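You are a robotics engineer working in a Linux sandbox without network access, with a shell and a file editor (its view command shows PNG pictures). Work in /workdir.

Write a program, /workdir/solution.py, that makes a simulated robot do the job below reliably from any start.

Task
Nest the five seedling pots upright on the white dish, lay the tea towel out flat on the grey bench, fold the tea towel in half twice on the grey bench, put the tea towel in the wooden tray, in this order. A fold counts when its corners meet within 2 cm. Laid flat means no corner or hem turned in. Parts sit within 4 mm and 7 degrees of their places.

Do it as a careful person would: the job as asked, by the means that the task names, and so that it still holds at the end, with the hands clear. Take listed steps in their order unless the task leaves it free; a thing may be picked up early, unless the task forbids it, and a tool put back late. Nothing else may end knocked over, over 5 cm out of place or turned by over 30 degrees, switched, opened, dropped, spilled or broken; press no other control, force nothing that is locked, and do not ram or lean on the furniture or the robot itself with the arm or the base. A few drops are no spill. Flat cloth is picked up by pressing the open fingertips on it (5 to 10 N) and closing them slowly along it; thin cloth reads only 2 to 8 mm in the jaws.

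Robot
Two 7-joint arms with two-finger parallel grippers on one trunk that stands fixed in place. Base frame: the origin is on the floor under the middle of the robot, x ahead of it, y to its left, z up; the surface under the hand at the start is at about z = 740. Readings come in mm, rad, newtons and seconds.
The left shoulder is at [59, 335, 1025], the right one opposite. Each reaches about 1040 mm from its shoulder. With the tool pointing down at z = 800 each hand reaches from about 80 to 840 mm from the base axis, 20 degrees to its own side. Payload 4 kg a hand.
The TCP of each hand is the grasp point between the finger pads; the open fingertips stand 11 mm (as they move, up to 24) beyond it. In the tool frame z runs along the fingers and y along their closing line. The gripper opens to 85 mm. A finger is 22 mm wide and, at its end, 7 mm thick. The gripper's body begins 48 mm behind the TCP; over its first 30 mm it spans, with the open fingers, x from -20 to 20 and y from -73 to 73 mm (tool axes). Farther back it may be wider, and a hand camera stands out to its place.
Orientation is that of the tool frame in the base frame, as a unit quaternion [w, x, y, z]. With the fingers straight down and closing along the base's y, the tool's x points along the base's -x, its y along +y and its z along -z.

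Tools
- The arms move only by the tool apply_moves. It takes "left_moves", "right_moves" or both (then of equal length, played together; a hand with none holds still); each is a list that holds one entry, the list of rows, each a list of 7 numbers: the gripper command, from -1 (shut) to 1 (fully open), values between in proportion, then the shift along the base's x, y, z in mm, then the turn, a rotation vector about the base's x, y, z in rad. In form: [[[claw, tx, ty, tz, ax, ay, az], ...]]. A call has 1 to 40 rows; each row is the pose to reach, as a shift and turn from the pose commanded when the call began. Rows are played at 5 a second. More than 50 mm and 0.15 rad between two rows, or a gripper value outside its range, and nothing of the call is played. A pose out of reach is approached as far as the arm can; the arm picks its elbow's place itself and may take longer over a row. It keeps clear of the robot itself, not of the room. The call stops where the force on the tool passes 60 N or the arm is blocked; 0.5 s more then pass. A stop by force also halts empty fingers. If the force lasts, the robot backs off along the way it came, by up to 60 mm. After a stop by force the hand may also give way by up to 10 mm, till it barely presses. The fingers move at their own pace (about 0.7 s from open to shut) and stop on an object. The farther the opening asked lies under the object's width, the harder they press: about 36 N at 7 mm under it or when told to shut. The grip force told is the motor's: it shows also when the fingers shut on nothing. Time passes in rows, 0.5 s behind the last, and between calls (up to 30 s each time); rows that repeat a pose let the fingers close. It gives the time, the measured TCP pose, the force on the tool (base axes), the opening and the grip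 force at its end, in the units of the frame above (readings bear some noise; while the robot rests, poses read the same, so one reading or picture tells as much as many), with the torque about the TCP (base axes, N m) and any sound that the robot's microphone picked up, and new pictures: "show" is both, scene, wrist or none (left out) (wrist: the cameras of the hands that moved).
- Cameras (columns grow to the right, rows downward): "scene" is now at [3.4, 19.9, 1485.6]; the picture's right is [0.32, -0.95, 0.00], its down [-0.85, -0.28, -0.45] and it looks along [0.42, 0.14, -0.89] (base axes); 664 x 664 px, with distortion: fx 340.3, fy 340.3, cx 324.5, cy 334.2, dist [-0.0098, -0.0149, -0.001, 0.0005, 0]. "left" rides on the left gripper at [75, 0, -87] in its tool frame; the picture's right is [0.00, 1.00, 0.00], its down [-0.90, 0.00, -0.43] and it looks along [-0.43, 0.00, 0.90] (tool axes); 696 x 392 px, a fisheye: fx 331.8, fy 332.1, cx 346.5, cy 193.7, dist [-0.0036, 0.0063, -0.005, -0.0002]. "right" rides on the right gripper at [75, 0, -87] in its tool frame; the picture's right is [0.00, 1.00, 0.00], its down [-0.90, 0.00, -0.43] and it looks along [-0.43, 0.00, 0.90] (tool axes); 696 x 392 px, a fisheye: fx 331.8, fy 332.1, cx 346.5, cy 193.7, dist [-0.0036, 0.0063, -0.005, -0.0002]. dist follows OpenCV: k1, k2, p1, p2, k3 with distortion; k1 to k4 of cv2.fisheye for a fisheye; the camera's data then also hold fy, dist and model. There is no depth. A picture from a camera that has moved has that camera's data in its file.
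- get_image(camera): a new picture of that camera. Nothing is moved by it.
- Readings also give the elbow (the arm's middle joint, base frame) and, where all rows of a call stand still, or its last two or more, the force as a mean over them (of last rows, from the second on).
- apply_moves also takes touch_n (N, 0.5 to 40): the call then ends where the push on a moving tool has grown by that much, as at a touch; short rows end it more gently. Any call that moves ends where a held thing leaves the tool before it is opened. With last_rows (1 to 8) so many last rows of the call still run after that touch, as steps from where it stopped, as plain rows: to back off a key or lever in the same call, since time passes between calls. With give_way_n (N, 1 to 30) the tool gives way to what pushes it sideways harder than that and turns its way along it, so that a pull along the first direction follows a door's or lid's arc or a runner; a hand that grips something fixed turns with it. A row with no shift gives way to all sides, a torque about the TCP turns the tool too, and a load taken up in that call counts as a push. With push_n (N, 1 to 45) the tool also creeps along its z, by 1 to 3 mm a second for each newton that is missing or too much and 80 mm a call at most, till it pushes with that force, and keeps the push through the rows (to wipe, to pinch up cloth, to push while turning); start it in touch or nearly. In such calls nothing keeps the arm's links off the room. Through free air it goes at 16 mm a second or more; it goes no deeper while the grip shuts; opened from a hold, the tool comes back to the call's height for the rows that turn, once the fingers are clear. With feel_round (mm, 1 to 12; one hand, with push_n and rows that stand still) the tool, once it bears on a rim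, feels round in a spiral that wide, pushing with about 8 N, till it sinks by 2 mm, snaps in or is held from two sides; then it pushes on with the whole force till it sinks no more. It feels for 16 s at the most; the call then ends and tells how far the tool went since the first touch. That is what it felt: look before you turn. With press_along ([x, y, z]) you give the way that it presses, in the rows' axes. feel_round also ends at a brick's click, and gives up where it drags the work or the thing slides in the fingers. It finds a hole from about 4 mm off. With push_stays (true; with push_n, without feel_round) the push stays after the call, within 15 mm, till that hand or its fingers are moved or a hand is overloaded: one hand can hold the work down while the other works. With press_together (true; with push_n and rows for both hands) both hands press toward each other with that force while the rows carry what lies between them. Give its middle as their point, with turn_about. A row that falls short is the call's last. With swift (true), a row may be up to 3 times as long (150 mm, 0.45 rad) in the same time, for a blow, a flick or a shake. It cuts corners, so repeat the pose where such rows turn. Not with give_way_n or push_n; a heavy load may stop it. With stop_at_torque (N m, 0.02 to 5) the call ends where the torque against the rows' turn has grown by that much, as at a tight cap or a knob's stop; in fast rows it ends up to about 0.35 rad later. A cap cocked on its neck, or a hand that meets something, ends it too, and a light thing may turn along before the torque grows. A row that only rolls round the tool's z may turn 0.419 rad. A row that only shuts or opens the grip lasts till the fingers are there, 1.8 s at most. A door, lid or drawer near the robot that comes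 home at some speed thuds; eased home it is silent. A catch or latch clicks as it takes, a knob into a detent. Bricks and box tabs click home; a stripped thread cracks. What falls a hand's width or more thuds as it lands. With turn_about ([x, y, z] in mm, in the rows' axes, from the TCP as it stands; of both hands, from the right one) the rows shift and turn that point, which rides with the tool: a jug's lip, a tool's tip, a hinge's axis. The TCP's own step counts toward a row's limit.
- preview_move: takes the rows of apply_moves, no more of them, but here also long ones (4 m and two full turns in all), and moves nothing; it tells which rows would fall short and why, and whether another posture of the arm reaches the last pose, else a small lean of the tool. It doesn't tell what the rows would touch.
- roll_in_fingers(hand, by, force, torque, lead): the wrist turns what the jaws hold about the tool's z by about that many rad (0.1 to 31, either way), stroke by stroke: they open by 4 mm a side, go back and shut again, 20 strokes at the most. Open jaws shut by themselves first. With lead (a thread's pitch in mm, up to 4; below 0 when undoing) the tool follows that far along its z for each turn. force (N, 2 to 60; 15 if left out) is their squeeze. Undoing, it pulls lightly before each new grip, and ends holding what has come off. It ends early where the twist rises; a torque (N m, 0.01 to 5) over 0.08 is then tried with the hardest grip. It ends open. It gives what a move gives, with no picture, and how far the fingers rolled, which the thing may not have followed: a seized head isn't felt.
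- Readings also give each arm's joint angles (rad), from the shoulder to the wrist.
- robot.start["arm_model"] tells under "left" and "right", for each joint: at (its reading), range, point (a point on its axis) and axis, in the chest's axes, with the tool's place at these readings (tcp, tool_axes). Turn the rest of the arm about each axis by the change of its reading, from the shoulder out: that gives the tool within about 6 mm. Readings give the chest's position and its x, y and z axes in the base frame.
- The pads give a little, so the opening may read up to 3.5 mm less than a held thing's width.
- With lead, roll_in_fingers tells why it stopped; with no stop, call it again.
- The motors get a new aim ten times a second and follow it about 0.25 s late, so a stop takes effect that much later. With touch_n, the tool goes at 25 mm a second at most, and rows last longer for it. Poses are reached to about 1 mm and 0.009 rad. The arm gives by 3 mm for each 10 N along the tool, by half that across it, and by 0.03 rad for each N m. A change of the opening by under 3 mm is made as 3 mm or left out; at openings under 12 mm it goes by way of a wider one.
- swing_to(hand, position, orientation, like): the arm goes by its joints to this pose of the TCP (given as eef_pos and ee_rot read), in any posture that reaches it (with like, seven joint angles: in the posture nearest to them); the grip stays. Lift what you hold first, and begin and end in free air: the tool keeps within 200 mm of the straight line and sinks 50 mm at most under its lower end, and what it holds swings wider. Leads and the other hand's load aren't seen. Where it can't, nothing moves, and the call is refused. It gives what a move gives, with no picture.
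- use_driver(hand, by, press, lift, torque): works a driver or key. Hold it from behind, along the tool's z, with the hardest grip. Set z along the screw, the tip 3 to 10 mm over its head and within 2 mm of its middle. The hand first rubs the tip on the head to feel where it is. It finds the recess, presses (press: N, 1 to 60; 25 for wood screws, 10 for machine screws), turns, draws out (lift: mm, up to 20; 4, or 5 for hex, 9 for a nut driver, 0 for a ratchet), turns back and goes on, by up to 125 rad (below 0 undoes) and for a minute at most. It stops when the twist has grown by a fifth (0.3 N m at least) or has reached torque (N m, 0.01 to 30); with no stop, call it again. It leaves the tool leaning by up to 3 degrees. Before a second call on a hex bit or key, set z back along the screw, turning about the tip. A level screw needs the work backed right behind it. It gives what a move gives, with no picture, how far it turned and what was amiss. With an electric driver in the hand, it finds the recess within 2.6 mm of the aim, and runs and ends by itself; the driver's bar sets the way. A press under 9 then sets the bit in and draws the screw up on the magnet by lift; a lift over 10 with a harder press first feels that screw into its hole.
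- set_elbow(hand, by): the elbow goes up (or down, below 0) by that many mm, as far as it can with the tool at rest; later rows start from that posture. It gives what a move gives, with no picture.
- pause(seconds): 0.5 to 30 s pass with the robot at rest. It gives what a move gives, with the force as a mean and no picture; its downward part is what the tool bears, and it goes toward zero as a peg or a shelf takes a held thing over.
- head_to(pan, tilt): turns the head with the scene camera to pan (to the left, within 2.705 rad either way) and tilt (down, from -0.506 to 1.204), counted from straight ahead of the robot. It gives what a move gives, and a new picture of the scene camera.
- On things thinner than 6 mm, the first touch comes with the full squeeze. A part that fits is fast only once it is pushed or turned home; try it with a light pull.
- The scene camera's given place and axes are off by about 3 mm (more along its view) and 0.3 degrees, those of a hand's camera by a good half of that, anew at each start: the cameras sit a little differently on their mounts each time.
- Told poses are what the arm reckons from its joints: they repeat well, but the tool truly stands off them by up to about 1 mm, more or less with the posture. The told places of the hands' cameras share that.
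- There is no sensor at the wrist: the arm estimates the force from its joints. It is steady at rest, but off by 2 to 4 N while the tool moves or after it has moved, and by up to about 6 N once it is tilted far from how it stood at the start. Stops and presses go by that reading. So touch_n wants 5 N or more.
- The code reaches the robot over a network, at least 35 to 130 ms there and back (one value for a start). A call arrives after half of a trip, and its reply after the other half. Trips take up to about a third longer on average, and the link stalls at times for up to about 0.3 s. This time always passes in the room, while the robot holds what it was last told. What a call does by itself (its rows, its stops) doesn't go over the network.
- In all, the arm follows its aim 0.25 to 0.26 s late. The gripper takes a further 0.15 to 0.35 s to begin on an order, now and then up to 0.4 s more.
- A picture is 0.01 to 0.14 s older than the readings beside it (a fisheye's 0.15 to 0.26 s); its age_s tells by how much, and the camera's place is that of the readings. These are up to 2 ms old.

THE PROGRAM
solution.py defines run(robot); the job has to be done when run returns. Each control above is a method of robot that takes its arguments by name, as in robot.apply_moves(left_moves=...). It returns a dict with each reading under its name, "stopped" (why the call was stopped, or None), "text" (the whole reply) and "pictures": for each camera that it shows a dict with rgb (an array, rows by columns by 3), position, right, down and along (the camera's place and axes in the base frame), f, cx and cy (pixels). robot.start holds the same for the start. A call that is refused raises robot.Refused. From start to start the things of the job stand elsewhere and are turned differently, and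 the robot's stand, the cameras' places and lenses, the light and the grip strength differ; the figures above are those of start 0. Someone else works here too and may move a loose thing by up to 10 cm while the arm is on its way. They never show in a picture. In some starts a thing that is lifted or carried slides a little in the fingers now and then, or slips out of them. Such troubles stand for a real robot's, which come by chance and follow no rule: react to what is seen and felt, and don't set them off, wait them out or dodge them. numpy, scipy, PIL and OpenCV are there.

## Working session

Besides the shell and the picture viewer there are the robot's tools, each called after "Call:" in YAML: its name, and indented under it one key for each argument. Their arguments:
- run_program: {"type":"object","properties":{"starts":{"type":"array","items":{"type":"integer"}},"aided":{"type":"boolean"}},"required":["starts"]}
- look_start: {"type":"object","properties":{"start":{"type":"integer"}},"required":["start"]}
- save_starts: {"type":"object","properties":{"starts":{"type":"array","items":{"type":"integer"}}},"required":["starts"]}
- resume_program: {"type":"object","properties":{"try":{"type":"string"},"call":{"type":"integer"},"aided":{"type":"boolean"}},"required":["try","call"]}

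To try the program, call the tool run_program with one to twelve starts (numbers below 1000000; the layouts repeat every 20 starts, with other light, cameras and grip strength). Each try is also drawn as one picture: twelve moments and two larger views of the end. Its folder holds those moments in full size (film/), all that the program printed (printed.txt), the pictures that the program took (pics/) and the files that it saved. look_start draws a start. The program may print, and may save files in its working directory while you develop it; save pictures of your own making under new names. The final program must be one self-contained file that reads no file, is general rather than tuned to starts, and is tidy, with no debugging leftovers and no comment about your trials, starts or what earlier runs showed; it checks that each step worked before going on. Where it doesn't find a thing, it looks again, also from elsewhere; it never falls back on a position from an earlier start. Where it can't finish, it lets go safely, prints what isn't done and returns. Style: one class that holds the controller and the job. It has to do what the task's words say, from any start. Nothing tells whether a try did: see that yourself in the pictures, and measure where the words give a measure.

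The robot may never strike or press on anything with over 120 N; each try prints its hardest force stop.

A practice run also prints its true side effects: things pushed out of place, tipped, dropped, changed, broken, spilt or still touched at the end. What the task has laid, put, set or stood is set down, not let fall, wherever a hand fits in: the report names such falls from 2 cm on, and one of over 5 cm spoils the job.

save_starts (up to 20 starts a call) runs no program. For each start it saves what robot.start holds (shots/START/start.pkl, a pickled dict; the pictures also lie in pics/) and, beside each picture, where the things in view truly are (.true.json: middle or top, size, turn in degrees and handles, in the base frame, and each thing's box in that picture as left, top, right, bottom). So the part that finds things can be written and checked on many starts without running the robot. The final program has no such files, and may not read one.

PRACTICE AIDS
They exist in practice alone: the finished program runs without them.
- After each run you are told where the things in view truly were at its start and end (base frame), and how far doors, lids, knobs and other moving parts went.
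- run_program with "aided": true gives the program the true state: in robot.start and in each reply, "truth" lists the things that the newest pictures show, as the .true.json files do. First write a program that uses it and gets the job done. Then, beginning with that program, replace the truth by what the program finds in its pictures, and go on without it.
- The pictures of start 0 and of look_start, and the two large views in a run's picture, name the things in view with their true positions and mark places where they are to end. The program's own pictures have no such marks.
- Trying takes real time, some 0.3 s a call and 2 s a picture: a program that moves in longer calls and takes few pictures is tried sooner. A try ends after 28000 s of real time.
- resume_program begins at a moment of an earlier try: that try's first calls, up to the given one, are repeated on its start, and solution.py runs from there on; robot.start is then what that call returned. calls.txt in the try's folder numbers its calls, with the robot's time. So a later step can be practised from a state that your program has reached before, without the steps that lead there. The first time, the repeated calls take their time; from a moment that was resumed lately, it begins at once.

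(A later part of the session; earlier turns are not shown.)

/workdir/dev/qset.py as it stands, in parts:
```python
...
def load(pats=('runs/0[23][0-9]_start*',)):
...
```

Call:
run_program:
  starts: [201,214,216,219,200,203,204,208,210,212,213,217]
  aided: true

```text
start 201: the program ran to its end; ended at 2116 s after 1061 calls; force stops 0; side effects: none; picture: runs/031_start201/film.png
truly, at the start (base frame, mm): white dish middle [506.0, 419.0, 746.0], turned -80.0 degrees; seedling pot middle [268.0, 535.0, 768.0], turned -103.0 degrees; seedling pot middle [279.0, 438.0, 768.0], turned -97.0 degrees; seedling pot middle [387.0, 573.0, 768.0], turned -80.0 degrees; seedling pot middle [391.0, 477.0, 768.0], turned -77.0 degrees; seedling pot middle [492.0, 543.0, 768.0], turned -118.0 degrees; tea towel middle [448.0, 107.0, 766.0], its own corners [[466.0, 255.0, 741.0], [388.0, 106.0, 743.0], [527.0, 17.0, 741.0], [435.0, 102.0, 816.0]], 20% lying open; grey bench top [580.0, 130.0, 740.0], turned 90.0 degrees; linen tray top [488.0, -188.0, 746.0], turned -71.0 degrees; wooden tray middle [488.0, -188.0, 755.0], turned -71.0 degrees
truly, at the end (base frame, mm): white dish middle [506.0, 419.0, 746.0], turned -80.0 degrees; seedling pot middle [506.0, 419.0, 844.0], turned -102.0 degrees; seedling pot middle [506.0, 419.0, 826.0], turned -97.0 degrees; seedling pot middle [507.0, 419.0, 808.0], turned -79.0 degrees; seedling pot middle [506.0, 420.0, 790.0], turned -77.0 degrees; seedling pot middle [507.0, 419.0, 772.0], turned -118.0 degrees; tea towel middle [479.0, -160.0, 752.0], its own corners [[573.0, -58.0, 759.0], [554.0, -52.0, 762.0], [563.0, -45.0, 753.0], [564.0, -45.0, 747.0]], 25% lying open; grey bench top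 [580.0, 130.0, 740.0], turned 90.0 degrees; linen tray top [488.0, -188.0, 746.0], turned -71.0 degrees
Starting the towel again: done
Starting the towel again: the corners of the second fold do not meet
Starting the towel again: the towel does not hang open
Starting the towel again: a corner of the towel does not show
Starting the towel again: the towel slipped out

start 214: the program ran to its end; ended at 1652 s after 875 calls; force stops 0; side effects: none; picture: runs/031_start214/film.png
truly, at the start (base frame, mm): white dish middle [504.0, 429.0, 746.0], turned -94.0 degrees; seedling pot middle [267.0, 541.0, 768.0], turned -121.0 degrees; seedling pot middle [292.0, 450.0, 768.0], turned -83.0 degrees; seedling pot middle [394.0, 567.0, 768.0], turned -93.0 degrees; seedling pot middle [405.0, 480.0, 768.0], turned -63.0 degrees; seedling pot middle [490.0, 545.0, 768.0], turned -90.0 degrees; tea towel middle [448.0, 107.0, 766.0], its own corners [[466.0, 255.0, 741.0], [388.0, 106.0, 743.0], [527.0, 17.0, 741.0], [435.0, 102.0, 816.0]], 20% lying open; grey bench top [580.0, 130.0, 740.0], turned 90.0 degrees; linen tray top [415.0, -197.0, 746.0], turned -116.0 degrees; wooden tray middle [415.0, -197.0, 755.0], turned -116.0 degrees
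truly, at the end (base frame, mm): white dish middle [504.0, 429.0, 746.0], turned -94.0 degrees; seedling pot middle [504.0, 429.0, 844.0], turned -121.0 degrees; seedling pot middle [504.0, 429.0, 826.0], turned -83.0 degrees; seedling pot middle [505.0, 429.0, 808.0], turned -97.0 degrees; seedling pot middle [505.0, 429.0, 772.0], turned -63.0 degrees; seedling pot middle [505.0, 429.0, 790.0], turned -84.0 degrees; tea towel middle [422.0, -171.0, 751.0], its own corners [[563.0, -148.0, 747.0], [560.0, -145.0, 753.0], [560.0, -145.0, 755.0], [556.0, -155.0, 765.0]], 25% lying open; grey bench top [580.0, 130.0, 740.0], turned 90.0 degrees; linen tray top [414.0, -199.0, 746.0], turned -115.0 degrees
Starting the towel again: done
Starting the towel again: the towel does not hang open
Starting the towel again: done

start 216: the program ran to its end; ended at 1797 s after 922 calls; force stops 0; side effects: linen tray was pushed out of place; picture: runs/031_start216/film.png
truly, at the start (base frame, mm): white dish middle [509.0, 449.0, 746.0], turned -51.0 degrees; seedling pot middle [289.0, 593.0, 768.0], turned -80.0 degrees; seedling pot middle [292.0, 488.0, 768.0], turned -95.0 degrees; seedling pot middle [384.0, 603.0, 768.0], turned -100.0 degrees; seedling pot middle [380.0, 471.0, 768.0], turned -125.0 degrees; seedling pot middle [489.0, 587.0, 768.0], turned -102.0 degrees; tea towel middle [448.0, 157.0, 766.0], its own corners [[466.0, 305.0, 741.0], [388.0, 156.0, 743.0], [527.0, 67.0, 741.0], [435.0, 152.0, 816.0]], 20% lying open; grey bench top [580.0, 180.0, 740.0], turned 90.0 degrees; linen tray top [480.0, -169.0, 746.0], turned -113.0 degrees; wooden tray middle [480.0, -169.0, 755.0], turned -113.0 degrees
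truly, at the end (base frame, mm): white dish middle [509.0, 449.0, 746.0], turned -51.0 degrees; seedling pot middle [508.0, 450.0, 826.0], turned -79.0 degrees; seedling pot middle [509.0, 450.0, 844.0], turned 97.0 degrees; seedling pot middle [510.0, 450.0, 790.0], turned -101.0 degrees; seedling pot middle [510.0, 450.0, 772.0], turned -125.0 degrees; seedling pot middle [509.0, 451.0, 808.0], turned -98.0 degrees; tea towel middle [487.0, 82.0, 759.0], its own corners [[409.0, 152.0, 741.0], [501.0, 93.0, 741.0], [596.0, 117.0, 741.0], [361.0, 152.0, 741.0]], 22% lying open; grey bench top [580.0, 180.0, 740.0], turned 90.0 degrees; linen tray top [468.0, -315.0, 746.0], turned -89.0 degrees; wooden tray middle [468.0, -315.0, 755.0], turned -89.0 degrees
Trying a pot again: the pot has moved
Trying a pot again: the pot slipped out
Starting the towel again: the towel does not lie flat
Starting the towel again: done
Starting the towel again: no corner of the towel sticks out
Starting the towel again: the towel's top layer is out of shape
Starting the towel again: no corner of the towel sticks out

start 219: the program ran to its end; ended at 1676 s after 824 calls; force stops 0; side effects: none; picture: runs/031_start219/film.png
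truly, at the start (base frame, mm): white dish middle [506.0, 476.0, 746.0], turned -85.0 degrees; seedling pot middle [276.0, 634.0, 768.0], turned -127.0 degrees; seedling pot middle [279.0, 493.0, 768.0], turned -100.0 degrees; seedling pot middle [389.0, 590.0, 768.0], turned -86.0 degrees; seedling pot middle [414.0, 478.0, 768.0], turned -83.0 degrees; seedling pot middle [480.0, 592.0, 768.0], turned -93.0 degrees; tea towel middle [448.0, 157.0, 766.0], its own corners [[466.0, 305.0, 741.0], [388.0, 157.0, 743.0], [527.0, 68.0, 741.0], [435.0, 153.0, 816.0]], 20% lying open; grey bench top [580.0, 180.0, 740.0], turned 90.0 degrees; linen tray top [420.0, -229.0, 746.0], turned -116.0 degrees; wooden tray middle [420.0, -229.0, 755.0], turned -116.0 degrees
truly, at the end (base frame, mm): white dish middle [506.0, 476.0, 746.0], turned -85.0 degrees; seedling pot middle [507.0, 475.0, 844.0], turned -126.0 degrees; seedling pot middle [507.0, 475.0, 826.0], turned -100.0 degrees; seedling pot middle [507.0, 475.0, 808.0], turned -85.0 degrees; seedling pot middle [507.0, 476.0, 772.0], turned -82.0 degrees; seedling pot middle [508.0, 476.0, 790.0], turned -93.0 degrees; tea towel middle [429.0, -207.0, 751.0], its own corners [[570.0, -177.0, 753.0], [568.0, -178.0, 749.0], [563.0, -192.0, 773.0], [562.0, -196.0, 770.0]], 25% lying open; grey bench top [580.0, 180.0, 740.0], turned 90.0 degrees; linen tray top [391.0, -219.0, 746.0], turned -113.0 degrees; wooden tray middle [391.0, -219.0, 755.0], turned -113.0 degrees
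Starting the towel again: the towel does not lie flat
Starting the towel again: done
Starting the towel again: the corners of the second fold do not meet
Starting the towel again: the towel slipped out

start 200: the program ran to its end; ended at 1829 s after 1029 calls; force stops 0; side effects: none; picture: runs/031_start200/film.png
truly, at the start (base frame, mm): white dish middle [507.0, 508.0, 746.0], turned -81.0 degrees; seedling pot middle [267.0, 610.0, 768.0], turned -66.0 degrees; seedling pot middle [284.0, 511.0, 768.0], turned -86.0 degrees; seedling pot middle [356.0, 599.0, 768.0], turned -85.0 degrees; seedling pot middle [401.0, 497.0, 768.0], turned -69.0 degrees; seedling pot middle [490.0, 595.0, 768.0], turned -90.0 degrees; tea towel middle [448.0, 157.0, 766.0], its own corners [[466.0, 305.0, 741.0], [388.0, 156.0, 743.0], [527.0, 67.0, 741.0], [435.0, 152.0, 816.0]], 20% lying open; grey bench top [580.0, 180.0, 740.0], turned 90.0 degrees; linen tray top [392.0, -193.0, 746.0], turned -81.0 degrees; wooden tray middle [392.0, -193.0, 755.0], turned -81.0 degrees
truly, at the end (base frame, mm): white dish middle [507.0, 508.0, 746.0], turned -81.0 degrees; seedling pot middle [507.0, 507.0, 844.0], turned -66.0 degrees; seedling pot middle [508.0, 508.0, 826.0], turned -87.0 degrees; seedling pot middle [509.0, 508.0, 808.0], turned -86.0 degrees; seedling pot middle [509.0, 508.0, 790.0], turned -70.0 degrees; seedling pot middle [508.0, 507.0, 772.0], turned -90.0 degrees; tea towel middle [307.0, 203.0, 745.0], its own corners [[255.0, 504.0, 744.0], [404.0, 106.0, 745.0], [253.0, -99.0, 772.0], [492.0, 302.0, 741.0]], 51% lying open; grey bench top [580.0, 180.0, 740.0], turned 90.0 degrees; linen tray top [392.0, -193.0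, 746.0], turned -81.0 degrees
Starting the towel again: the towel does not lie flat
Starting the towel again: the towel does not lie flat
Starting the towel again: the towel does not lie flat
Starting the towel again: the towel does not lie flat
Starting the towel again: the towel does not lie flat
Starting the towel again: the towel slipped out

start 203: the program ran to its end; ended at 1782 s after 974 calls; force stops 0; side effects: none; picture: runs/031_start203/film.png
truly, at the start (base frame, mm): white dish middle [514.0, 488.0, 746.0], turned -100.0 degrees; seedling pot middle [300.0, 631.0, 768.0], turned -81.0 degrees; seedling pot middle [278.0, 513.0, 768.0], turned -97.0 degrees; seedling pot middle [401.0, 613.0, 768.0], turned -110.0 degrees; seedling pot middle [380.0, 501.0, 768.0], turned -79.0 degrees; seedling pot middle [483.0, 583.0, 768.0], turned -88.0 degrees; tea towel middle [448.0, 157.0, 766.0], its own corners [[466.0, 305.0, 741.0], [388.0, 156.0, 743.0], [527.0, 67.0, 741.0], [435.0, 152.0, 816.0]], 20% lying open; grey bench top [580.0, 180.0, 740.0], turned 90.0 degrees; linen tray top [470.0, -206.0, 746.0], turned -68.0 degrees; wooden tray middle [470.0, -206.0, 755.0], turned -68.0 degrees
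truly, at the end (base frame, mm): white dish middle [514.0, 488.0, 746.0], turned -100.0 degrees; seedling pot middle [515.0, 488.0, 844.0], turned -79.0 degrees; seedling pot middle [515.0, 487.0, 826.0], turned -101.0 degrees; seedling pot middle [515.0, 487.0, 808.0], turned -106.0 degrees; seedling pot middle [516.0, 488.0, 790.0], turned -79.0 degrees; seedling pot middle [516.0, 488.0, 772.0], turned -88.0 degrees; tea towel middle [378.0, 53.0, 745.0], its own corners [[476.0, 164.0, 749.0], [444.0, 180.0, 745.0], [448.0, 176.0, 743.0], [490.0, 143.0, 749.0]], 28% lying open; grey bench top [580.0, 180.0, 740.0], turned 90.0 degrees; linen tray top [470.0, -206.0, 746.0], turned -68.0 degrees; wooden tray middle [470.0, -206.0, 755.0], turned -68.0 degrees
Starting the towel again: done
Starting the towel again: done
Starting the towel again: the towel does not hang open
Starting the towel again: the corners of the second fold do not meet

start 204: the program ran to its end; ended at 2051 s after 1138 calls; force stops 0; side effects: none; picture: runs/031_start204/film.png
truly, at the start (base frame, mm): white dish middle [510.0, 474.0, 746.0], turned -116.0 degrees; seedling pot middle [275.0, 618.0, 768.0], turned -79.0 degrees; seedling pot middle [282.0, 508.0, 768.0], turned -96.0 degrees; seedling pot middle [380.0, 598.0, 768.0], turned -64.0 degrees; seedling pot middle [407.0, 502.0, 768.0], turned -88.0 degrees; seedling pot middle [480.0, 590.0, 768.0], turned -127.0 degrees; tea towel middle [448.0, 157.0, 766.0], its own corners [[466.0, 305.0, 741.0], [388.0, 156.0, 743.0], [527.0, 67.0, 741.0], [435.0, 152.0, 816.0]], 20% lying open; grey bench top [580.0, 180.0, 740.0], turned 90.0 degrees; linen tray top [413.0, -221.0, 746.0], turned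 -112.0 degrees; wooden tray middle [413.0, -221.0, 755.0], turned -112.0 degrees
truly, at the end (base frame, mm): white dish middle [510.0, 474.0, 746.0], turned -116.0 degrees; seedling pot middle [511.0, 475.0, 844.0], turned -79.0 degrees; seedling pot middle [511.0, 474.0, 826.0], turned -97.0 degrees; seedling pot middle [512.0, 475.0, 808.0], turned -64.0 degrees; seedling pot middle [512.0, 474.0, 772.0], turned -88.0 degrees; seedling pot middle [512.0, 474.0, 790.0], turned -127.0 degrees; tea towel middle [501.0, 31.0, 746.0], its own corners [[642.0, 75.0, 741.0], [635.0, 79.0, 742.0], [632.0, 81.0, 747.0], [633.0, 53.0, 751.0]], 26% lying open; grey bench top [580.0, 180.0, 740.0], turned 90.0 degrees; linen tray top [413.0, -221.0, 746.0], turned -112.0 degrees; wooden tray middle [413.0, -221.0, 755.0], turned -112.0 degrees
Starting the towel again: the towel slipped out
Starting the towel again: the corners of the second fold do not meet
Starting the towel again: the towel does not hang open
Starting the towel again: the towel does not hang open
Starting the towel again: the towel does not lie flat
Starting the towel again: the towel's lowest corner could not be taken
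Starting the towel again: the corners of the second fold do not meet
Starting the towel again: the corners of the second fold do not meet

start 208: the program ran to its end; ended at 1699 s after 894 calls; force stops 0; side effects: none; picture: runs/031_start208/film.png
truly, at the start (base frame, mm): white dish middle [498.0, 548.0, 746.0], turned -69.0 degrees; seedling pot middle [263.0, 690.0, 768.0], turned -88.0 degrees; seedling pot middle [290.0, 597.0, 768.0], turned -92.0 degrees; seedling pot middle [373.0, 691.0, 768.0], turned -118.0 degrees; seedling pot middle [388.0, 593.0, 768.0], turned -86.0 degrees; seedling pot middle [487.0, 679.0, 768.0], turned -88.0 degrees; tea towel middle [448.0, 257.0, 766.0], its own corners [[466.0, 405.0, 741.0], [388.0, 256.0, 743.0], [527.0, 167.0, 741.0], [435.0, 252.0, 816.0]], 20% lying open; grey bench top [580.0, 280.0, 740.0], turned 90.0 degrees; linen tray top [422.0, -31.0, 746.0], turned -75.0 degrees; wooden tray middle [422.0, -31.0, 755.0], turned -75.0 degrees
truly, at the end (base frame, mm): white dish middle [498.0, 548.0, 746.0], turned -69.0 degrees; seedling pot middle [499.0, 548.0, 844.0], turned -89.0 degrees; seedling pot middle [499.0, 548.0, 826.0], turned -94.0 degrees; seedling pot middle [500.0, 548.0, 808.0], turned -118.0 degrees; seedling pot middle [499.0, 547.0, 790.0], turned 39.0 degrees; seedling pot middle [498.0, 548.0, 772.0], turned 77.0 degrees; tea towel middle [427.0, -63.0, 752.0], its own corners [[497.0, 64.0, 753.0], [495.0, 68.0, 752.0], [507.0, 53.0, 758.0], [503.0, 50.0, 755.0]], 25% lying open; grey bench top [580.0, 280.0, 740.0], turned 90.0 degrees; linen tray top [440.0, -63.0, 746.0], turned -69.0 degrees
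Trying a pot again: the pot slipped out
Trying a pot again: the pot slipped out
Starting the towel again: a corner of the towel does not show
Starting the towel again: done
Starting the towel again: the towel does not hang open

start 210: the program ran to its end; ended at 1863 s after 989 calls; force stops 0; side effects: none; picture: runs/031_start210/film.png
truly, at the start (base frame, mm): white dish middle [512.0, 497.0, 746.0], turned -107.0 degrees; seedling pot middle [297.0, 580.0, 768.0], turned -74.0 degrees; seedling pot middle [281.0, 494.0, 768.0], turned -89.0 degrees; seedling pot middle [401.0, 599.0, 768.0], turned -96.0 degrees; seedling pot middle [391.0, 511.0, 768.0], turned -80.0 degrees; seedling pot middle [490.0, 595.0, 768.0], turned -90.0 degrees; tea towel middle [448.0, 157.0, 766.0], its own corners [[466.0, 305.0, 741.0], [388.0, 157.0, 743.0], [527.0, 68.0, 741.0], [435.0, 153.0, 816.0]], 20% lying open; grey bench top [580.0, 180.0, 740.0], turned 90.0 degrees; linen tray top [407.0, -212.0, 746.0], turned -87.0 degrees; wooden tray middle [407.0, -212.0, 755.0], turned -87.0 degrees; yellow t-shirt middle [808.0, 75.0, 772.0], its own corners (two of the hem, then the upper outer ends) [[729.0, 70.0, 741.0], [801.0, 79.0, 741.0], [857.0, -24.0, 741.0], [753.0, 151.0, 741.0]], the middle of its top edge [892.0, 52.0, 745.0], 20% lying open
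truly, at the end (base frame, mm): white dish middle [512.0, 497.0, 746.0], turned -107.0 degrees; seedling pot middle [511.0, 497.0, 844.0], turned -77.0 degrees; seedling pot middle [511.0, 498.0, 826.0], turned -81.0 degrees; seedling pot middle [511.0, 498.0, 808.0], turned -96.0 degrees; seedling pot middle [512.0, 497.0, 790.0], turned -80.0 degrees; seedling pot middle [512.0, 498.0, 772.0], turned -90.0 degrees; tea towel middle [511.0, 160.0, 759.0], its own corners [[559.0, 106.0, 741.0], [487.0, 196.0, 747.0], [362.0, 105.0, 745.0], [508.0, 256.0, 747.0]], 18% lying open; linen tray top [394.0, -268.0, 746.0], turned -93.0 degrees; wooden tray middle [394.0, -268.0, 755.0], turned -93.0 degrees
Trying a pot again: the pot was missed
Starting the towel again: the corners do not meet in the tray
Starting the towel again: done
Starting the towel again: the towel does not hang open
Starting the towel again: the corners do not meet in the tray
Starting the towel again: no corner of the towel sticks out

start 212: the program ran to its end; ended at 1673 s after 861 calls; force stops 0; side effects: none; picture: runs/031_start212/film.png
truly, at the start (base frame, mm): white dish middle [508.0, 472.0, 746.0], turned -90.0 degrees; seedling pot middle [308.0, 633.0, 768.0], turned -78.0 degrees; seedling pot middle [280.0, 522.0, 768.0], turned -65.0 degrees; seedling pot middle [401.0, 580.0, 768.0], turned -93.0 degrees; seedling pot middle [406.0, 486.0, 768.0], turned -83.0 degrees; seedling pot middle [492.0, 583.0, 768.0], turned -102.0 degrees; tea towel middle [448.0, 157.0, 766.0], its own corners [[466.0, 305.0, 741.0], [388.0, 156.0, 743.0], [527.0, 67.0, 741.0], [435.0, 152.0, 816.0]], 20% lying open; grey bench top [580.0, 180.0, 740.0], turned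 90.0 degrees; linen tray top [489.0, -127.0, 746.0], turned -79.0 degrees; wooden tray middle [489.0, -127.0, 755.0], turned -79.0 degrees
truly, at the end (base frame, mm): white dish middle [508.0, 472.0, 746.0], turned -90.0 degrees; seedling pot middle [509.0, 473.0, 844.0], turned -78.0 degrees; seedling pot middle [509.0, 473.0, 826.0], turned -65.0 degrees; seedling pot middle [508.0, 473.0, 808.0], turned -92.0 degrees; seedling pot middle [509.0, 472.0, 772.0], turned -83.0 degrees; seedling pot middle [509.0, 473.0, 790.0], turned -102.0 degrees; tea towel middle [477.0, -107.0, 751.0], its own corners [[566.0, 1.0, 752.0], [571.0, 2.0, 748.0], [574.0, -6.0, 757.0], [558.0, 0.0, 761.0]], 25% lying open; grey bench top [580.0, 180.0, 740.0], turned 90.0 degrees; linen tray top [489.0, -127.0, 746.0], turned -79.0 degrees
Trying a pot again: a pot does not show clearly
Starting the towel again: done
Starting the towel again: no corner of the towel sticks out
Starting the towel again: a corner of the towel does not show

start 213: the program ran to its end; ended at 1893 s after 979 calls; force stops 0; side effects: none; picture: runs/031_start213/film.png
truly, at the start (base frame, mm): white dish middle [507.0, 463.0, 746.0], turned -71.0 degrees; seedling pot middle [268.0, 620.0, 768.0], turned -99.0 degrees; seedling pot middle [285.0, 520.0, 768.0], turned -97.0 degrees; seedling pot middle [380.0, 618.0, 768.0], turned -111.0 degrees; seedling pot middle [387.0, 501.0, 768.0], turned -69.0 degrees; seedling pot middle [483.0, 595.0, 768.0], turned -84.0 degrees; tea towel middle [448.0, 157.0, 766.0], its own corners [[466.0, 305.0, 741.0], [388.0, 156.0, 743.0], [527.0, 67.0, 741.0], [435.0, 152.0, 816.0]], 20% lying open; grey bench top [580.0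, 180.0, 740.0], turned 90.0 degrees; linen tray top [454.0, -138.0, 746.0], turned -74.0 degrees; wooden tray middle [454.0, -138.0, 755.0], turned -74.0 degrees
truly, at the end (base frame, mm): white dish middle [507.0, 463.0, 746.0], turned -71.0 degrees; seedling pot middle [506.0, 463.0, 844.0], turned -99.0 degrees; seedling pot middle [506.0, 463.0, 826.0], turned -98.0 degrees; seedling pot middle [507.0, 463.0, 808.0], turned -111.0 degrees; seedling pot middle [507.0, 463.0, 772.0], turned -69.0 degrees; seedling pot middle [508.0, 463.0, 790.0], turned -83.0 degrees; tea towel middle [395.0, 131.0, 744.0], its own corners [[506.0, 226.0, 741.0], [503.0, 227.0, 741.0], [472.0, 257.0, 742.0], [494.0, 226.0, 757.0]], 28% lying open; grey bench top [580.0, 180.0, 740.0], turned 90.0 degrees; linen tray top [454.0, -138.0, 746.0], turned -74.0 degrees
Starting the towel again: the towel's top layer is out of shape
Starting the towel again: done
Starting the towel again: the towel does not lie flat
Starting the towel again: the corners of the second fold do not meet
Starting the towel again: the corners of the second fold do not meet

start 217: the program ran to its end; ended at 1875 s after 1020 calls; force stops 0; side effects: none; picture: runs/031_start217/film.png
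truly, at the start (base frame, mm): white dish middle [510.0, 482.0, 746.0], turned -95.0 degrees; seedling pot middle [271.0, 582.0, 768.0], turned -69.0 degrees; seedling pot middle [290.0, 492.0, 768.0], turned -88.0 degrees; seedling pot middle [398.0, 606.0, 768.0], turned -83.0 degrees; seedling pot middle [413.0, 498.0, 768.0], turned -93.0 degrees; seedling pot middle [491.0, 592.0, 768.0], turned -74.0 degrees; tea towel middle [448.0, 157.0, 766.0], its own corners [[466.0, 305.0, 741.0], [388.0, 157.0, 743.0], [527.0, 68.0, 741.0], [435.0, 153.0, 816.0]], 20% lying open; grey bench top [580.0, 180.0, 740.0], turned 90.0 degrees; linen tray top [408.0, -139.0, 746.0], turned -92.0 degrees; wooden tray middle [408.0, -139.0, 755.0], turned -92.0 degrees
truly, at the end (base frame, mm): white dish middle [510.0, 482.0, 746.0], turned -95.0 degrees; seedling pot middle [511.0, 482.0, 844.0], turned -69.0 degrees; seedling pot middle [511.0, 481.0, 826.0], turned -88.0 degrees; seedling pot middle [511.0, 482.0, 808.0], turned -83.0 degrees; seedling pot middle [512.0, 482.0, 772.0], turned -93.0 degrees; seedling pot middle [511.0, 482.0, 790.0], turned -69.0 degrees; tea towel middle [494.0, 193.0, 764.0], its own corners [[427.0, 240.0, 751.0], [581.0, 232.0, 743.0], [501.0, 185.0, 741.0], [520.0, 185.0, 757.0]], 19% lying open; grey bench top [580.0, 180.0, 740.0], turned 90.0 degrees; linen tray top [408.0, -139.0, 746.0], turned -92.0 degrees
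Trying a pot again: the pot has moved
Starting the towel again: the towel does not lie flat
Starting the towel again: the towel does not lie flat
Starting the towel again: the towel does not lie flat
Starting the towel again: the towel slipped out
Starting the towel again: no corner of the towel sticks out
```

```bash
cd /workdir; for d in runs/031_*; do grep -hE "^(FLAT1|RES1|RES2|RES3|SHUT2|FORCED|SUCCESS|== let_go)" $d/log.txt | sed -E 's/^FLAT1 seen (-?[0-9][^ ]*) true ([^ ]*).*/F \2/; s/^FLAT1 seen ([a-z ]*) true ([^ ]*).*/noF \2/; s/top \(.*\)//; s/ T err.*//; s/ z \([^)]*\)//; s/== let_go .*Trouble: (the towel)?(.{0,26}).* t=([0-9]+)/[\2 \3]@/; s/RES1 \w+ //; s/spread //; s/\.0//g; s/out True//; s/fringe/fr/' | tr '\n' ' ' | tr '@' '\n' | sed "s/^/${d#runs/031_start} /" | cut -c1-300; echo; done | grep -v "^$"; for d in runs/031_*; do echo ${d#runs/031_start} $(grep find_tray $d/log.txt | sed -E 's/.*\(([^,]*), ([^,]*),.*/\1\2/; s/\.[0-9]//g' | uniq); done
```

```text
200 noF -61 [ does not lie flat 347]
200  noF -37.3 [ does not lie flat 696]
200  noF -36.2 [ does not lie flat 1029]
200  noF 35.4 [ does not lie flat 1390]
200  noF -81.8 [ does not lie flat 1642]
200  [ slipped out 1805]
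200  
201 F -0.32 (0+3j, 3-1j)  pass SHUT2 5.3 5.3 RES2 18.6 (-8+17j, -10+15j, -8+8j) z [751 748 746 741] B fr 0+14j w 155  MEET RES3 20 (-11+15j, 5+10j, 8+9j) z [759 755 754 747] B fr 0+11j w 156  MEET SUCCESS 497 [done 497]
201  F -10.8 (0-9j, 9-11j)  pass SHUT2 4.3 6.9 RES2 21.1 (-6+11j, 9+10j, 14+5j) z [747 749 748 745] B fr 12+12j w 160  no [the corners of the second  921]
201  [ does not hang open 1201]
201  noF -125.4 [a corner of the towel does 1465]
201  [ slipped out 1651]
201  F -1.83 (0+4j, 5+1j)  pass SHUT2 7.6 4.3 RES2 19 (-19+4j, -1+9j, -2-6j) z [758 756 746 741] B fr 0+7j w 156  MEET RES3 20.6 (-15+14j, -5+17j, -4+17j) z [758 762 754 747] B fr 0+14j w 152  MEET RES3 19.9 (-16+12j, -5+16j, -4+15j) z [759 762 753 747] B fr 0+13j w 148  MEET SUCCESS 2108.3 
203 F 2.85 (5+2j, 3+3j)  pass SHUT2 5.9 6.4 RES2 18.2 (-9+6j, -17+7j, -17+4j) z [753 745 744 741] B fr 0+7j w 163  MEET RES3 10.8 (-1-1j, -8-2j, -8+7j) z [757 751 749 747] B fr 0+5j w 151  MEET SUCCESS 635.1 [done 635]
203  F -6.95 (3-1j, 2-1j)  pass SHUT2 4.8 4.4 RES2 19.8 (-10+17j, -0+7j, -0+3j) z [751 744 745 741] W fr 0+15j w 166  MEET RES3 21.6 (-12+18j, -0+2j, -5+16j) z [756 751 751 747] W fr 0+17j w 155  no RES3 18.4 (-12+14j, -0+8j, -5+14j) z [766 749 751 747] W fr 0+14j w 151  MEET SUCCESS 1152.7 [done 11
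203  [ does not hang open 1399]
203  F -2.50 (35+21j, 5+28j)  pass SHUT2 4 3.5 RES2 59 (-27+23j, -24+18j, 9-24j) z [749 745 743 749] B fr 5+22j w 171  no [the corners of the second  1762]
203  
204 [ slipped out 166]
204  F 59 (0+2j, 4+1j)  pass SHUT2 5.5 3.6 RES2 23.8 (-14+19j, -8+22j, -6+12j) z [745 746 742 741] B fr 1+19j w 158  no [the corners of the second  515]
204  [ does not hang open 678]
204  [ does not hang open 825]
204  noF -37.2 [ does not lie flat 1172]
204  ['s lowest corner could not 1398]
204  F -12.1 (1-8j, 9-11j)  pass SHUT2 3.6 3.6 RES2 25.6 (-9+18j, 1+5j, 6-3j) z [751 745 743 741] W fr 0+18j w 166  no [the corners of the second  1735]
204  F -12.4 (7-9j, 4-9j)  pass SHUT2 3.6 4 RES2 28 (-8+27j, -5+26j, 3+24j) z [751 747 742 741] B fr 0+23j w 148  no [the corners of the second  2032]
204  
208 noF -46 [a corner of the towel does 604]
208  F -3.91 (2+2j, -3-1j)  pass SHUT2 4.4 4.4 RES2 13 (-1+6j, 2+13j, 2+2j) z [752 751 746 744] B fr 0+11j w 170  MEET RES3 11 (-3+6j, 4+9j, 4+10j) z [758 774 773 770] B fr 1+2j w 151  MEET SUCCESS 1007.9 [done 1008]
208  [ does not hang open 1168]
208  F 0.31 (2+3j, 3+3j)  pass SHUT2 4.4 3.7 RES2 11.7 (-7-4j, 1+3j, 2-9j) z [753 749 749 746] W fr <89.9 w 173  no FORCED RES3 19.7 (-5-1j, -5+14j, -6+18j) z [758 755 753 752] W fr 0+12j w 157  MEET SUCCESS 1692.1 
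210 F 0.58 (3+1j, 3+2j)  pass SHUT2 4.4 4.4 RES2 9.43 (-2+1j, -5+2j, -0-6j) z [748 747 744 741] B fr 0+3j w 169  MEET RES3 33.1 (-7+13j, -12+31j, -8+25j) z [757 755 750 747] B fr 0+28j w 143  no RES3 24.4 (-8+9j, -13+21j, -9+21j) z [757 762 749 747] B fr 0+22j w 145  no [the corners do not meet in 4
210  F -6.17 (3-1j, 1-2j)  pass SHUT2 4.8 6 RES2 12.6 (-3+12j, -3+9j, -1+3j) z [751 744 743 741] W fr 0+9j w 164  MEET RES3 8.54 (-5+6j, -1+6j, 4+8j) z [788 794 792 791] W fr <89.9 w 136  MEET SUCCESS 888.1 [done 888]
210  [ does not hang open 1089]
210  F -5.50 (3-1j, 2-3j)  pass SHUT2 12.4 4.4 RES2 118.1 (-85+82j, -79+10j, -21+15j) z [741 757 741 741] B fr 0+13j w 152  MEET RES3 146.4 (-79+76j, -112+94j, -21+24j) z [747 786 762 747] B fr 0+20j w 108  no RES3 120.4 (-82+4j, -106+57j, -24+22j) z [747 814 753 747] B fr 0+20j w 134  no [the corne
210  [no corner of the towel sti 1832]
210  
212 F -9.13 (6-4j, 3-3j)  pass SHUT2 4.3 5.2 RES2 11.7 (-5+11j, -4+8j, 2+4j) z [747 745 743 741] W fr 0+10j w 163  MEET RES3 19.6 (0+5j, 2+16j, 9+18j) z [753 752 754 747] W fr 1+15j w 148  no RES3 13.9 (-1+5j, 3+11j, 9+10j) z [754 753 753 747] W fr 1+10j w 148  MEET SUCCESS 537 [done 537]
212  [no corner of the towel sti 846]
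212  noF -65.4 [a corner of the towel does 1146]
212  F -7.36 (5+0j, 2+0j)  pass SHUT2 4.3 4.9 RES2 12.8 (-9+9j, -6+4j, -5+1j) z [750 751 743 742] W fr 0+9j w 165  MEET RES3 19.2 (-15+12j, -8+14j, -4+16j) z [755 760 751 749] W fr 0+17j w 153  no RES3 17.1 (-14+9j, -6+8j, -1+8j) z [757 761 752 748] W fr 0+11j w 153  MEET SUCCESS 1665.1 
213 F -10.9 (2-7j, 3-5j)  pass SHUT2 5.2 4 RES2 37.3 (-4+13j, 28+13j, 34+11j) z [747 745 751 743] W shape ['s top layer is out of sha 445]
213  F -6.53 (5-5j, 2-1j)  pass SHUT2 4.4 4 RES2 12.6 (-2+13j, -1+10j, 2+6j) z [754 748 743 741] B fr 1+15j w 155  no FORCED RES3 9.22 (-1+7j, 4+5j, 8+5j) z [759 755 751 747] B fr 3+11j w 145  MEET SUCCESS 872.1 [done 872]
213  noF -37.6 [ does not lie flat 1110]
213  F -11.6 (3-5j, -2-4j)  pass SHUT2 4.4 6.4 RES2 24.2 (6+5j, 11+21j, 16+18j) z [748 747 748 744] W fr 7+25j w 140  no [the corners of the second  1489]
213  F -13.6 (-3-11j, 2-8j)  pass SHUT2 3.6 3.6 RES2 46 (-16+34j, 9-1j, 12-2j) z [757 742 741 741] B fr 1+27j w 170  no [the corners of the second  1875]
213  
214 F -1.64 (2+1j, 2-1j)  pass SHUT2 8.8 4 RES2 13.3 (-7+12j, -1+7j, -3+4j) z [748 746 744 741] B fr 1+8j w 155  MEET RES3 20 (-8+18j, -4+17j, -5+18j) z [753 752 750 747] B fr 0+13j w 154  MEET RES3 13.2 (-7+11j, -5+11j, -6+10j) z [754 752 749 747] B fr 1+8j w 158  MEET SUCCESS 571.5 [done 572]
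214  [ does not hang open 733]
214  F -8.81 (9+3j, 0+2j)  pass SHUT2 4.8 7.6 RES2 14.3 (-3+9j, 1+9j, 4-4j) z [752 750 747 746] W fr 0+6j w 169  MEET RES3 29.1 (-6-1j, -11+26j, -10+27j) z [755 752 751 749] W fr 0+21j w 147  no RES3 9.49 (-5-2j, -6+7j, -6+7j) z [766 762 750 749] W fr 0+10j w 151  MEET SUCCESS 1121.7 [done 1122]
214  F -9.64 (-1-7j, 6-12j)  pass SHUT2 7.2 3.6 RES2 16 (-3+16j, -2+9j, 3+3j) z [758 747 747 741] B fr 1+14j w 157  MEET RES3 20.9 (-3+21j, -4+19j, 0+18j) z [764 756 754 747] B fr 0+19j w 148  no RES3 10.8 (-1+11j, -1+11j, 3+9j) z [765 755 753 747] B fr 1+11j w 154  MEET SUCCESS 1643.9 
216 noF 9.59 [ does not lie flat 449]
216  F -11 (1-6j, 1-5j)  pass SHUT2 5.2 4 RES2 19.1 (-0+13j, -7+18j, -1+9j) z [748 749 743 741] B fr 0+15j w 145  MEET RES3 36.1 (-5+21j, -16+32j, -11+31j) z [751 752 750 747] B fr 0+28j w 133  no RES3 16.3 (-7+11j, -15+6j, -10+5j) z [763 778 750 747] B fr 0+13j w 133  MEET SUCCESS 823.3 [done 823]
216  [no corner of the towel sti 1097]
216  F 9.81 (2+15j, 0+6j)  pass SHUT2 5.9 6.5 RES2 23.3 (-1+1j, -10+21j, 0+0j) z [762 757 745 741] B fr 0+15j w 163  MEET RES3 26.9 (2-5j, -3+11j, -3-16j) z [763 761 749 752] B shape ['s top layer is out of sha 1479]
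216  [no corner of the towel sti 1766]
216  
217 noF 41 [ does not lie flat 505]
217  noF 3.27 [ does not lie flat 759]
217  noF 7.45 [ does not lie flat 1185]
217  [ slipped out 1471]
217  [no corner of the towel sti 1833]
217  
219 noF 29.1 [ does not lie flat 354]
219  F -10.4 (1-6j, 1-6j)  pass SHUT2 4.4 4 RES2 17.7 (5+11j, -0+18j, 5+15j) z [758 749 746 742] W fr 0+18j w 152  no FORCED RES3 19.4 (-0+19j, -5+19j, -0+19j) z [762 755 751 748] W fr 0+18j w 148  no RES3 4.47 (4+2j, -1+2j, 2+2j) z [764 753 750 747] W fr 0+10j w 150  MEET SUCCESS 729.3 [done 729]
219  F -7.35 (1-5j, 3-5j)  pass SHUT2 8 4 RES2 25 (-3+19j, -7+24j, -3+19j) z [753 749 746 743] B fr 3+22j w 150  no [the corners of the second  1043]
219  [ slipped out 1275]
219  F 19 (1+5j, -1+3j)  pass SHUT2 4.4 4.8 RES2 22.5 (-2-4j, -19+9j, -22+1j) z [749 747 743 741] W fr 0+10j w 165  MEET RES3 21.5 (0-3j, -1+18j, -2+17j) z [777 774 760 757] W fr 0+13j w 156  MEET RES3 20.6 (1-4j, -0+17j, -2+15j) z [773 770 753 749] W fr 0+14j w 156  MEET SUCCESS 1668.6 
200 388-188j<9 389-189j<9 389-188j<9 389-189j<9 388-188j<9
201 480-184j<19 481-184j<19 480-184j<19
203 465-203j<21 465-202j<21 465-203j<21 474-204j<20 465-203j<21
204 412-218j<-22 412-219j<-22 412-218j<-22
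208 408-23j<14 409-27j<14 428-61j<19 426-55j<19 427-59j<21
210 402-217j<3 402-220j<3 391-270j<-4 390-273j<-3
212 486-121j<11 486-122j<11 486-121j<11
213 451-134j<16 451-134j<15
214 410-191j<-25 410-192j<-25 410-192j<-24 410-193j<-25
216 479-169j<-22 478-171j<-22 469-315j<-0
217 406-136j<-2 406-138j<-2 406-137j<-2 406-137j<-1 406-136j<-2
219 416-225j<-26 413-230j<-26 413-231j<-26 414-232j<-26
```

```bash
cd /workdir; f(){ awk -v a=$2 -v b=$3 '{t=$1; sub(/s\/.*/,"",t); if ($1 ~ /^[0-9]+s\//) T=t+0} T>=a && T<=b' runs/031_start$1/log.txt | grep -vE "find_stripes|^    s[0-9]" | sed -E 's/ J\[[^]]*\]//g; s/ gf [0-9]+//g' | cut -c1-210; }; echo 208; f 208 940 1008; echo 210; f 210 822 890
```

```text
208
940s/2815 fold_again_1145 | l 421.0+416.9j z896.9 F[-1.3,0.2,-3.2] gap 4.1 | r 231.0+381.6j z891.1 F[6.2,0.8,0.2] gap 4.1 MISS 11 
945s/2841 fold_again_1147 | l 459.5+194.5j z757.1 F[-0.1,-0.8,-0.8] gap 4.1 | r 269.9+163.0j z757.5 F[3.9,2.7,-0.3] gap 4.1 
946s/2847 fold_again_1148 | l 459.3+194.2j z756.9 F[0.6,-1.4,-1.7] gap 29.9 | r 269.4+162.6j z757.0 F[2.8,2.0,-0.6] gap 29.9 
948s/2852 fold_again_1149 | l 466.6+149.2j z757.0 F[-0.5,-0.2,-2.0] gap 29.9 | r 276.5+118.8j z757.1 F[2.8,1.8,-1.2] gap 29.9 
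950s/2856 leave_line_1130 | l 466.8+144.8j z879.9 F[0.9,-0.5,-5.4] gap 29.9 | r 276.2+113.4j z880.4 F[4.0,1.1,-0.5] gap 29.9 
951s/2858 leave_line_1132 | r 296.5-67.1j z879.8 F[0.6,1.3,-0.7] gap 29.9 | l 467.0+144.4j z930.5 F[0.8,-0.5,-3.8] gap 29.9 
954s/2860 leave_line_1133 | l 497.0+343.7j z929.3 F[0.1,-1.5,-2.9] gap 29.9 
957s/2864 park_560 | l 450.3+559.8j z1000.5 F[-2.3,-4.6,-0.5] gap 84.7 
== survey_quarter RES2 363.9+218.9j <9.5
961s/2867 survey_quarter_1155 | r 390.1+233.3j z949.9 F[0.8,-1.9,-1.5] gap 85.3 
RES2 spread 13.0 (-1.0+6.0j, 2.0+13.0j, 2.0+2.0j) z [752 751 746 744] B fringe 0.0+11.0j w 170.0 out True MEET T err -1.5-3.2j T 121.7+90.7j
== stow
967s/2873 park_560 | l 449.8+560.9j z999.7 F[-1.5,-1.1,0.4] gap 84.7 | r 450.2-559.5j z1000.6 F[2.1,0.2,-2.5] gap 85.3 
      find_tray -> (409.8-27.3j, <14.7, 315.4, 219.7)
977s/2885 enter_line_1123 | l 485.5+179.8j z900.2 F[-0.3,-0.4,-0.6] gap 63.9 | r 295.1-53.4j z900.9 F[-0.4,0.4,-1.2] gap 64.3 
979s/2888 draw_in_1176 | l 466.2+177.7j z744.9 F[-0.4,-0.7,-0.9] gap 63.9 | r 273.6+167.3j z744.6 F[1.1,-0.7,-1.8] gap 64.3 
980s/2894 bear_down_811 | l 465.5+177.6j z736.4 F[-1.3,-1.0,12.5] gap 65.6 | r 274.9+167.4j z736.3 F[-0.8,-6.9,14.7] gap 66.0 
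983s/2914 draw_in_1178 | l 465.4+206.8j z744.1 F[-2.0,-6.7,13.1] gap 4.1 | r 276.4+201.1j z742.4 F[2.8,-5.1,13.8] gap 14.3 
990s/2969 draw_in_1183 | l 510.7-36.1j z753.7 F[-2.4,-0.2,4.4] gap 4.1 | r 323.8-87.8j z753.1 F[0.3,5.4,8.7] gap 12.2 
992s/2979 draw_in_1183 | l 513.6-46.8j z755.0 F[-0.6,-0.7,2.8] gap 4.1 | r 327.6-97.8j z753.5 F[0.3,2.2,1.6] gap 12.2 
995s/2995 draw_in_1184 | l 520.9-72.4j z754.4 F[-0.9,0.3,-0.7] gap 54.1 | r 334.1-124.2j z751.8 F[0.4,1.9,-1.2] gap 54.1 
997s/3001 leave_line_1130 | l 520.9-72.4j z880.0 F[-0.5,-1.9,-0.9] gap 54.1 | r 334.2-123.7j z880.1 F[-1.0,0.8,-2.8] gap 54.1 
998s/3003 leave_line_1132 | r 353.8-304.2j z880.2 F[0.0,2.0,-3.4] gap 54.1 | l 520.6-73.1j z930.0 F[-0.9,-0.2,-1.4] gap 54.1 
1001s/3006 leave_line_1133 | l 550.6+125.9j z930.0 F[-0.3,-0.5,0.1] gap 54.1 
1004s/3009 park_560 | l 449.9+560.1j z999.7 F[-1.6,-1.9,-0.3] gap 83.3 
== survey_quarter RES3 401.6-27.4j <14.7
1008s/3013 survey_quarter_1155 | r 426.4-10.8j z949.7 F[2.5,0.0,-1.0] gap 84.7 
RES3 spread 11.0 (-3.0+6.0j, 4.0+9.0j, 4.0+10.0j) z [758 774 773 770] B fringe 1.0+2.0j w 151.0 out True MEET T err -1.3+0.1j T 118.5+66.7j
SUCCESS 1007.9
== let_go <run_path>.Trouble: done t=1008
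210
822s/2612 fold_again_1145 | l 473.4+228.9j z897.2 F[-1.5,2.0,0.2] gap 4.4 | r 283.1+217.2j z895.4 F[1.9,-1.0,-0.1] gap 5.6 
826s/2643 fold_again_1147 | l 486.0+2.9j z756.8 F[-0.6,3.2,2.2] gap 4.4 | r 293.7-5.2j z757.6 F[2.6,-1.5,2.5] gap 5.6 
827s/2648 fold_again_1148 | l 485.9+3.0j z756.6 F[-0.6,2.4,1.9] gap 30.4 | r 293.7-5.1j z757.6 F[2.3,-1.4,2.5] gap 29.6 
829s/2655 fold_again_1149 | l 487.1-42.1j z756.1 F[0.6,3.0,1.7] gap 30.4 | r 295.2-49.7j z757.5 F[3.2,-0.6,0.6] gap 29.6 
830s/2659 leave_line_1130 | l 488.0-46.4j z880.0 F[0.3,3.0,0.5] gap 30.4 | r 295.5-54.9j z879.2 F[0.8,-1.1,1.4] gap 29.6 
832s/2661 leave_line_1132 | r 315.5-234.5j z879.5 F[1.6,0.7,0.4] gap 29.6 | l 487.8-46.6j z930.2 F[-0.3,2.5,0.9] gap 30.4 
834s/2663 leave_line_1133 | l 517.5+153.2j z930.4 F[-0.8,1.7,1.0] gap 30.4 
837s/2669 park_560 | l 449.9+559.7j z1000.6 F[-1.5,3.0,-0.8] gap 85.2 
== survey_quarter RES2 394.0+39.5j <2.5
841s/2675 survey_quarter_1155 | r 421.3+50.7j z950.0 F[1.9,-1.7,2.5] gap 84.8 
RES2 spread 12.6 (-3.0+12.0j, -3.0+9.0j, -1.0+3.0j) z [751 744 743 741] W fringe 0.0+9.0j w 164.0 out True MEET T err -2.8-2.0j T 125.5+85.3j
== stow
845s/2681 park_560 | l 450.7+559.8j z999.9 F[-0.7,1.5,-1.0] gap 85.2 | r 450.8-559.6j z999.9 F[-1.1,-2.1,2.8] gap 84.8 
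      find_tray -> (402.4-220.7j, <3.9, 314.8, 237.0)
855s/2697 enter_line_1123 | l 511.9-19.5j z899.2 F[-1.8,3.3,1.3] gap 64.4 | r 320.7-221.8j z899.8 F[0.2,-0.8,3.6] gap 66.0 
857s/2702 draw_in_1176 | l 493.0-18.2j z745.5 F[0.4,1.9,-1.0] gap 64.4 | r 301.7-2.6j z745.4 F[0.3,-1.3,2.3] gap 66.0 
859s/2706 bear_down_811 | l 492.9-18.6j z735.8 F[-1.9,1.4,12.8] gap 66.0 | r 301.9-2.0j z737.1 F[1.0,0.0,3.3] gap 66.0 
860s/2713 bear_down_811 | l 492.9-18.8j z735.6 F[-2.4,1.8,14.5] gap 66.4 | r 302.0-3.2j z736.5 F[-2.9,-2.0,15.1] gap 64.8 
863s/2728 draw_in_1178 | l 496.5+10.3j z744.5 F[-1.6,-2.3,15.0] gap 11.2 | r 306.6+32.7j z743.5 F[1.1,-2.6,15.7] gap 7.2 
870s/2781 draw_in_1183 | l 499.3-242.2j z755.5 F[-1.2,2.9,7.3] gap 8.8 | r 307.6-261.5j z753.3 F[0.2,0.4,2.2] gap 6.4 
871s/2792 draw_in_1183 | l 501.4-258.9j z755.5 F[0.7,1.9,4.5] gap 8.8 | r 308.7-271.9j z756.5 F[-0.2,0.7,2.5] gap 6.4 
874s/2805 draw_in_1184 | l 502.3-284.9j z752.6 F[-1.9,2.8,2.0] gap 54.4 | r 311.1-298.8j z756.3 F[0.0,-2.4,2.9] gap 54.4 
875s/2811 leave_line_1130 | l 502.8-285.3j z879.0 F[-0.3,0.7,-0.2] gap 54.0 | r 311.3-298.6j z880.6 F[-0.3,-2.1,2.2] gap 54.4 
878s/2813 leave_line_1132 | r 331.1-478.3j z880.9 F[-0.1,-1.4,1.6] gap 54.4 | l 502.4-284.9j z930.6 F[-0.7,1.0,2.0] gap 54.0 
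879s/2815 leave_line_1133 | l 532.0-85.2j z930.6 F[-0.3,2.1,1.1] gap 54.0 
884s/2821 park_560 | l 450.7+559.2j z1000.5 F[-1.8,-0.4,1.1] gap 83.2 
== survey_quarter RES3 394.3-219.2j <3.9
888s/2826 survey_quarter_1155 | r 421.2-208.6j z950.3 F[2.2,-1.2,0.5] gap 85.2 
RES3 spread 8.54 (-5.0+6.0j, -1.0+6.0j, 4.0+8.0j) z [788 794 792 791] W fringe <89.9 w 136.0 out True MEET T err -4.5-14.4j T 106.7+62.9j
SUCCESS 888.1
== let_go <run_path>.Trouble: done t=888
```

```bash
cd /workdir; python - <<'E'
import glob,pickle,os,numpy as np
for n in (208,210,216,219):
    last=None
    for f in sorted(glob.glob(f'runs/031_start{n}/s*.pkl')):
        d=pickle.load(open(f,'rb'))
        t=[t for t in d['truth'] if t['name']=='wooden tray']
        if t:
            k=(t[0]['centre'],t[0]['yaw'],t[0]['tilt'])
            if last is None or np.abs(np.array(k[0])-last[0]).max()>2: print(n,os.path.basename(f),round(d['state']['time_s']),k,'prev',prev if last else '')
            last=k; prev=os.path.basename(f),round(d['state']['time_s'])
E
```

```text
208 s043_find_tip_876_right.pkl 312 ([422.0, -31.0, 755.0], -75.0, 0) prev 
208 s119_survey_quarter_1156_right.pkl 1008 ([440.0, -63.0, 755.0], -69.0, 0) prev ('s117_survey_quarter_1156_right.pkl', 961)
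210 s001_locate_dish_597_scene.pkl 8 ([407.0, -212.0, 755.0], -87.0, 0) prev 
210 s053_survey_quarter_1156_right.pkl 469 ([406.0, -216.0, 755.0], -86.0, 0) prev ('s052_locate_tray_569_scene.pkl', 432)
210 s098_survey_quarter_1156_right.pkl 888 ([396.0, -265.0, 755.0], -94.0, 0) prev ('s097_locate_tray_569_scene.pkl', 851)
210 s185_survey_quarter_1156_right.pkl 1467 ([394.0, -268.0, 755.0], -93.0, 0) prev ('s184_locate_tray_569_scene.pkl', 1429)
216 s031_find_tip_876_right.pkl 204 ([480.0, -169.0, 755.0], -113.0, 0) prev 
216 s172_survey_quarter_1156_right.pkl 1479 ([469.0, -310.0, 755.0], -89.0, 0) prev ('s170_survey_quarter_1156_right.pkl', 1432)
216 s175_find_tip_876_right.pkl 1519 ([468.0, -315.0, 755.0], -89.0, 0) prev ('s174_grab_heap_843_scene.pkl', 1491)
219 s001_locate_dish_597_scene.pkl 8 ([420.0, -229.0, 755.0], -116.0, 0) prev 
219 s078_survey_quarter_1156_right.pkl 719 ([418.0, -233.0, 755.0], -117.0, 0) prev ('s077_locate_tray_569_scene.pkl', 679)
219 s172_survey_quarter_1156_right.pkl 1659 ([391.0, -219.0, 755.0], -113.0, 0) prev ('s171_locate_tray_569_scene.pkl', 1618)
```

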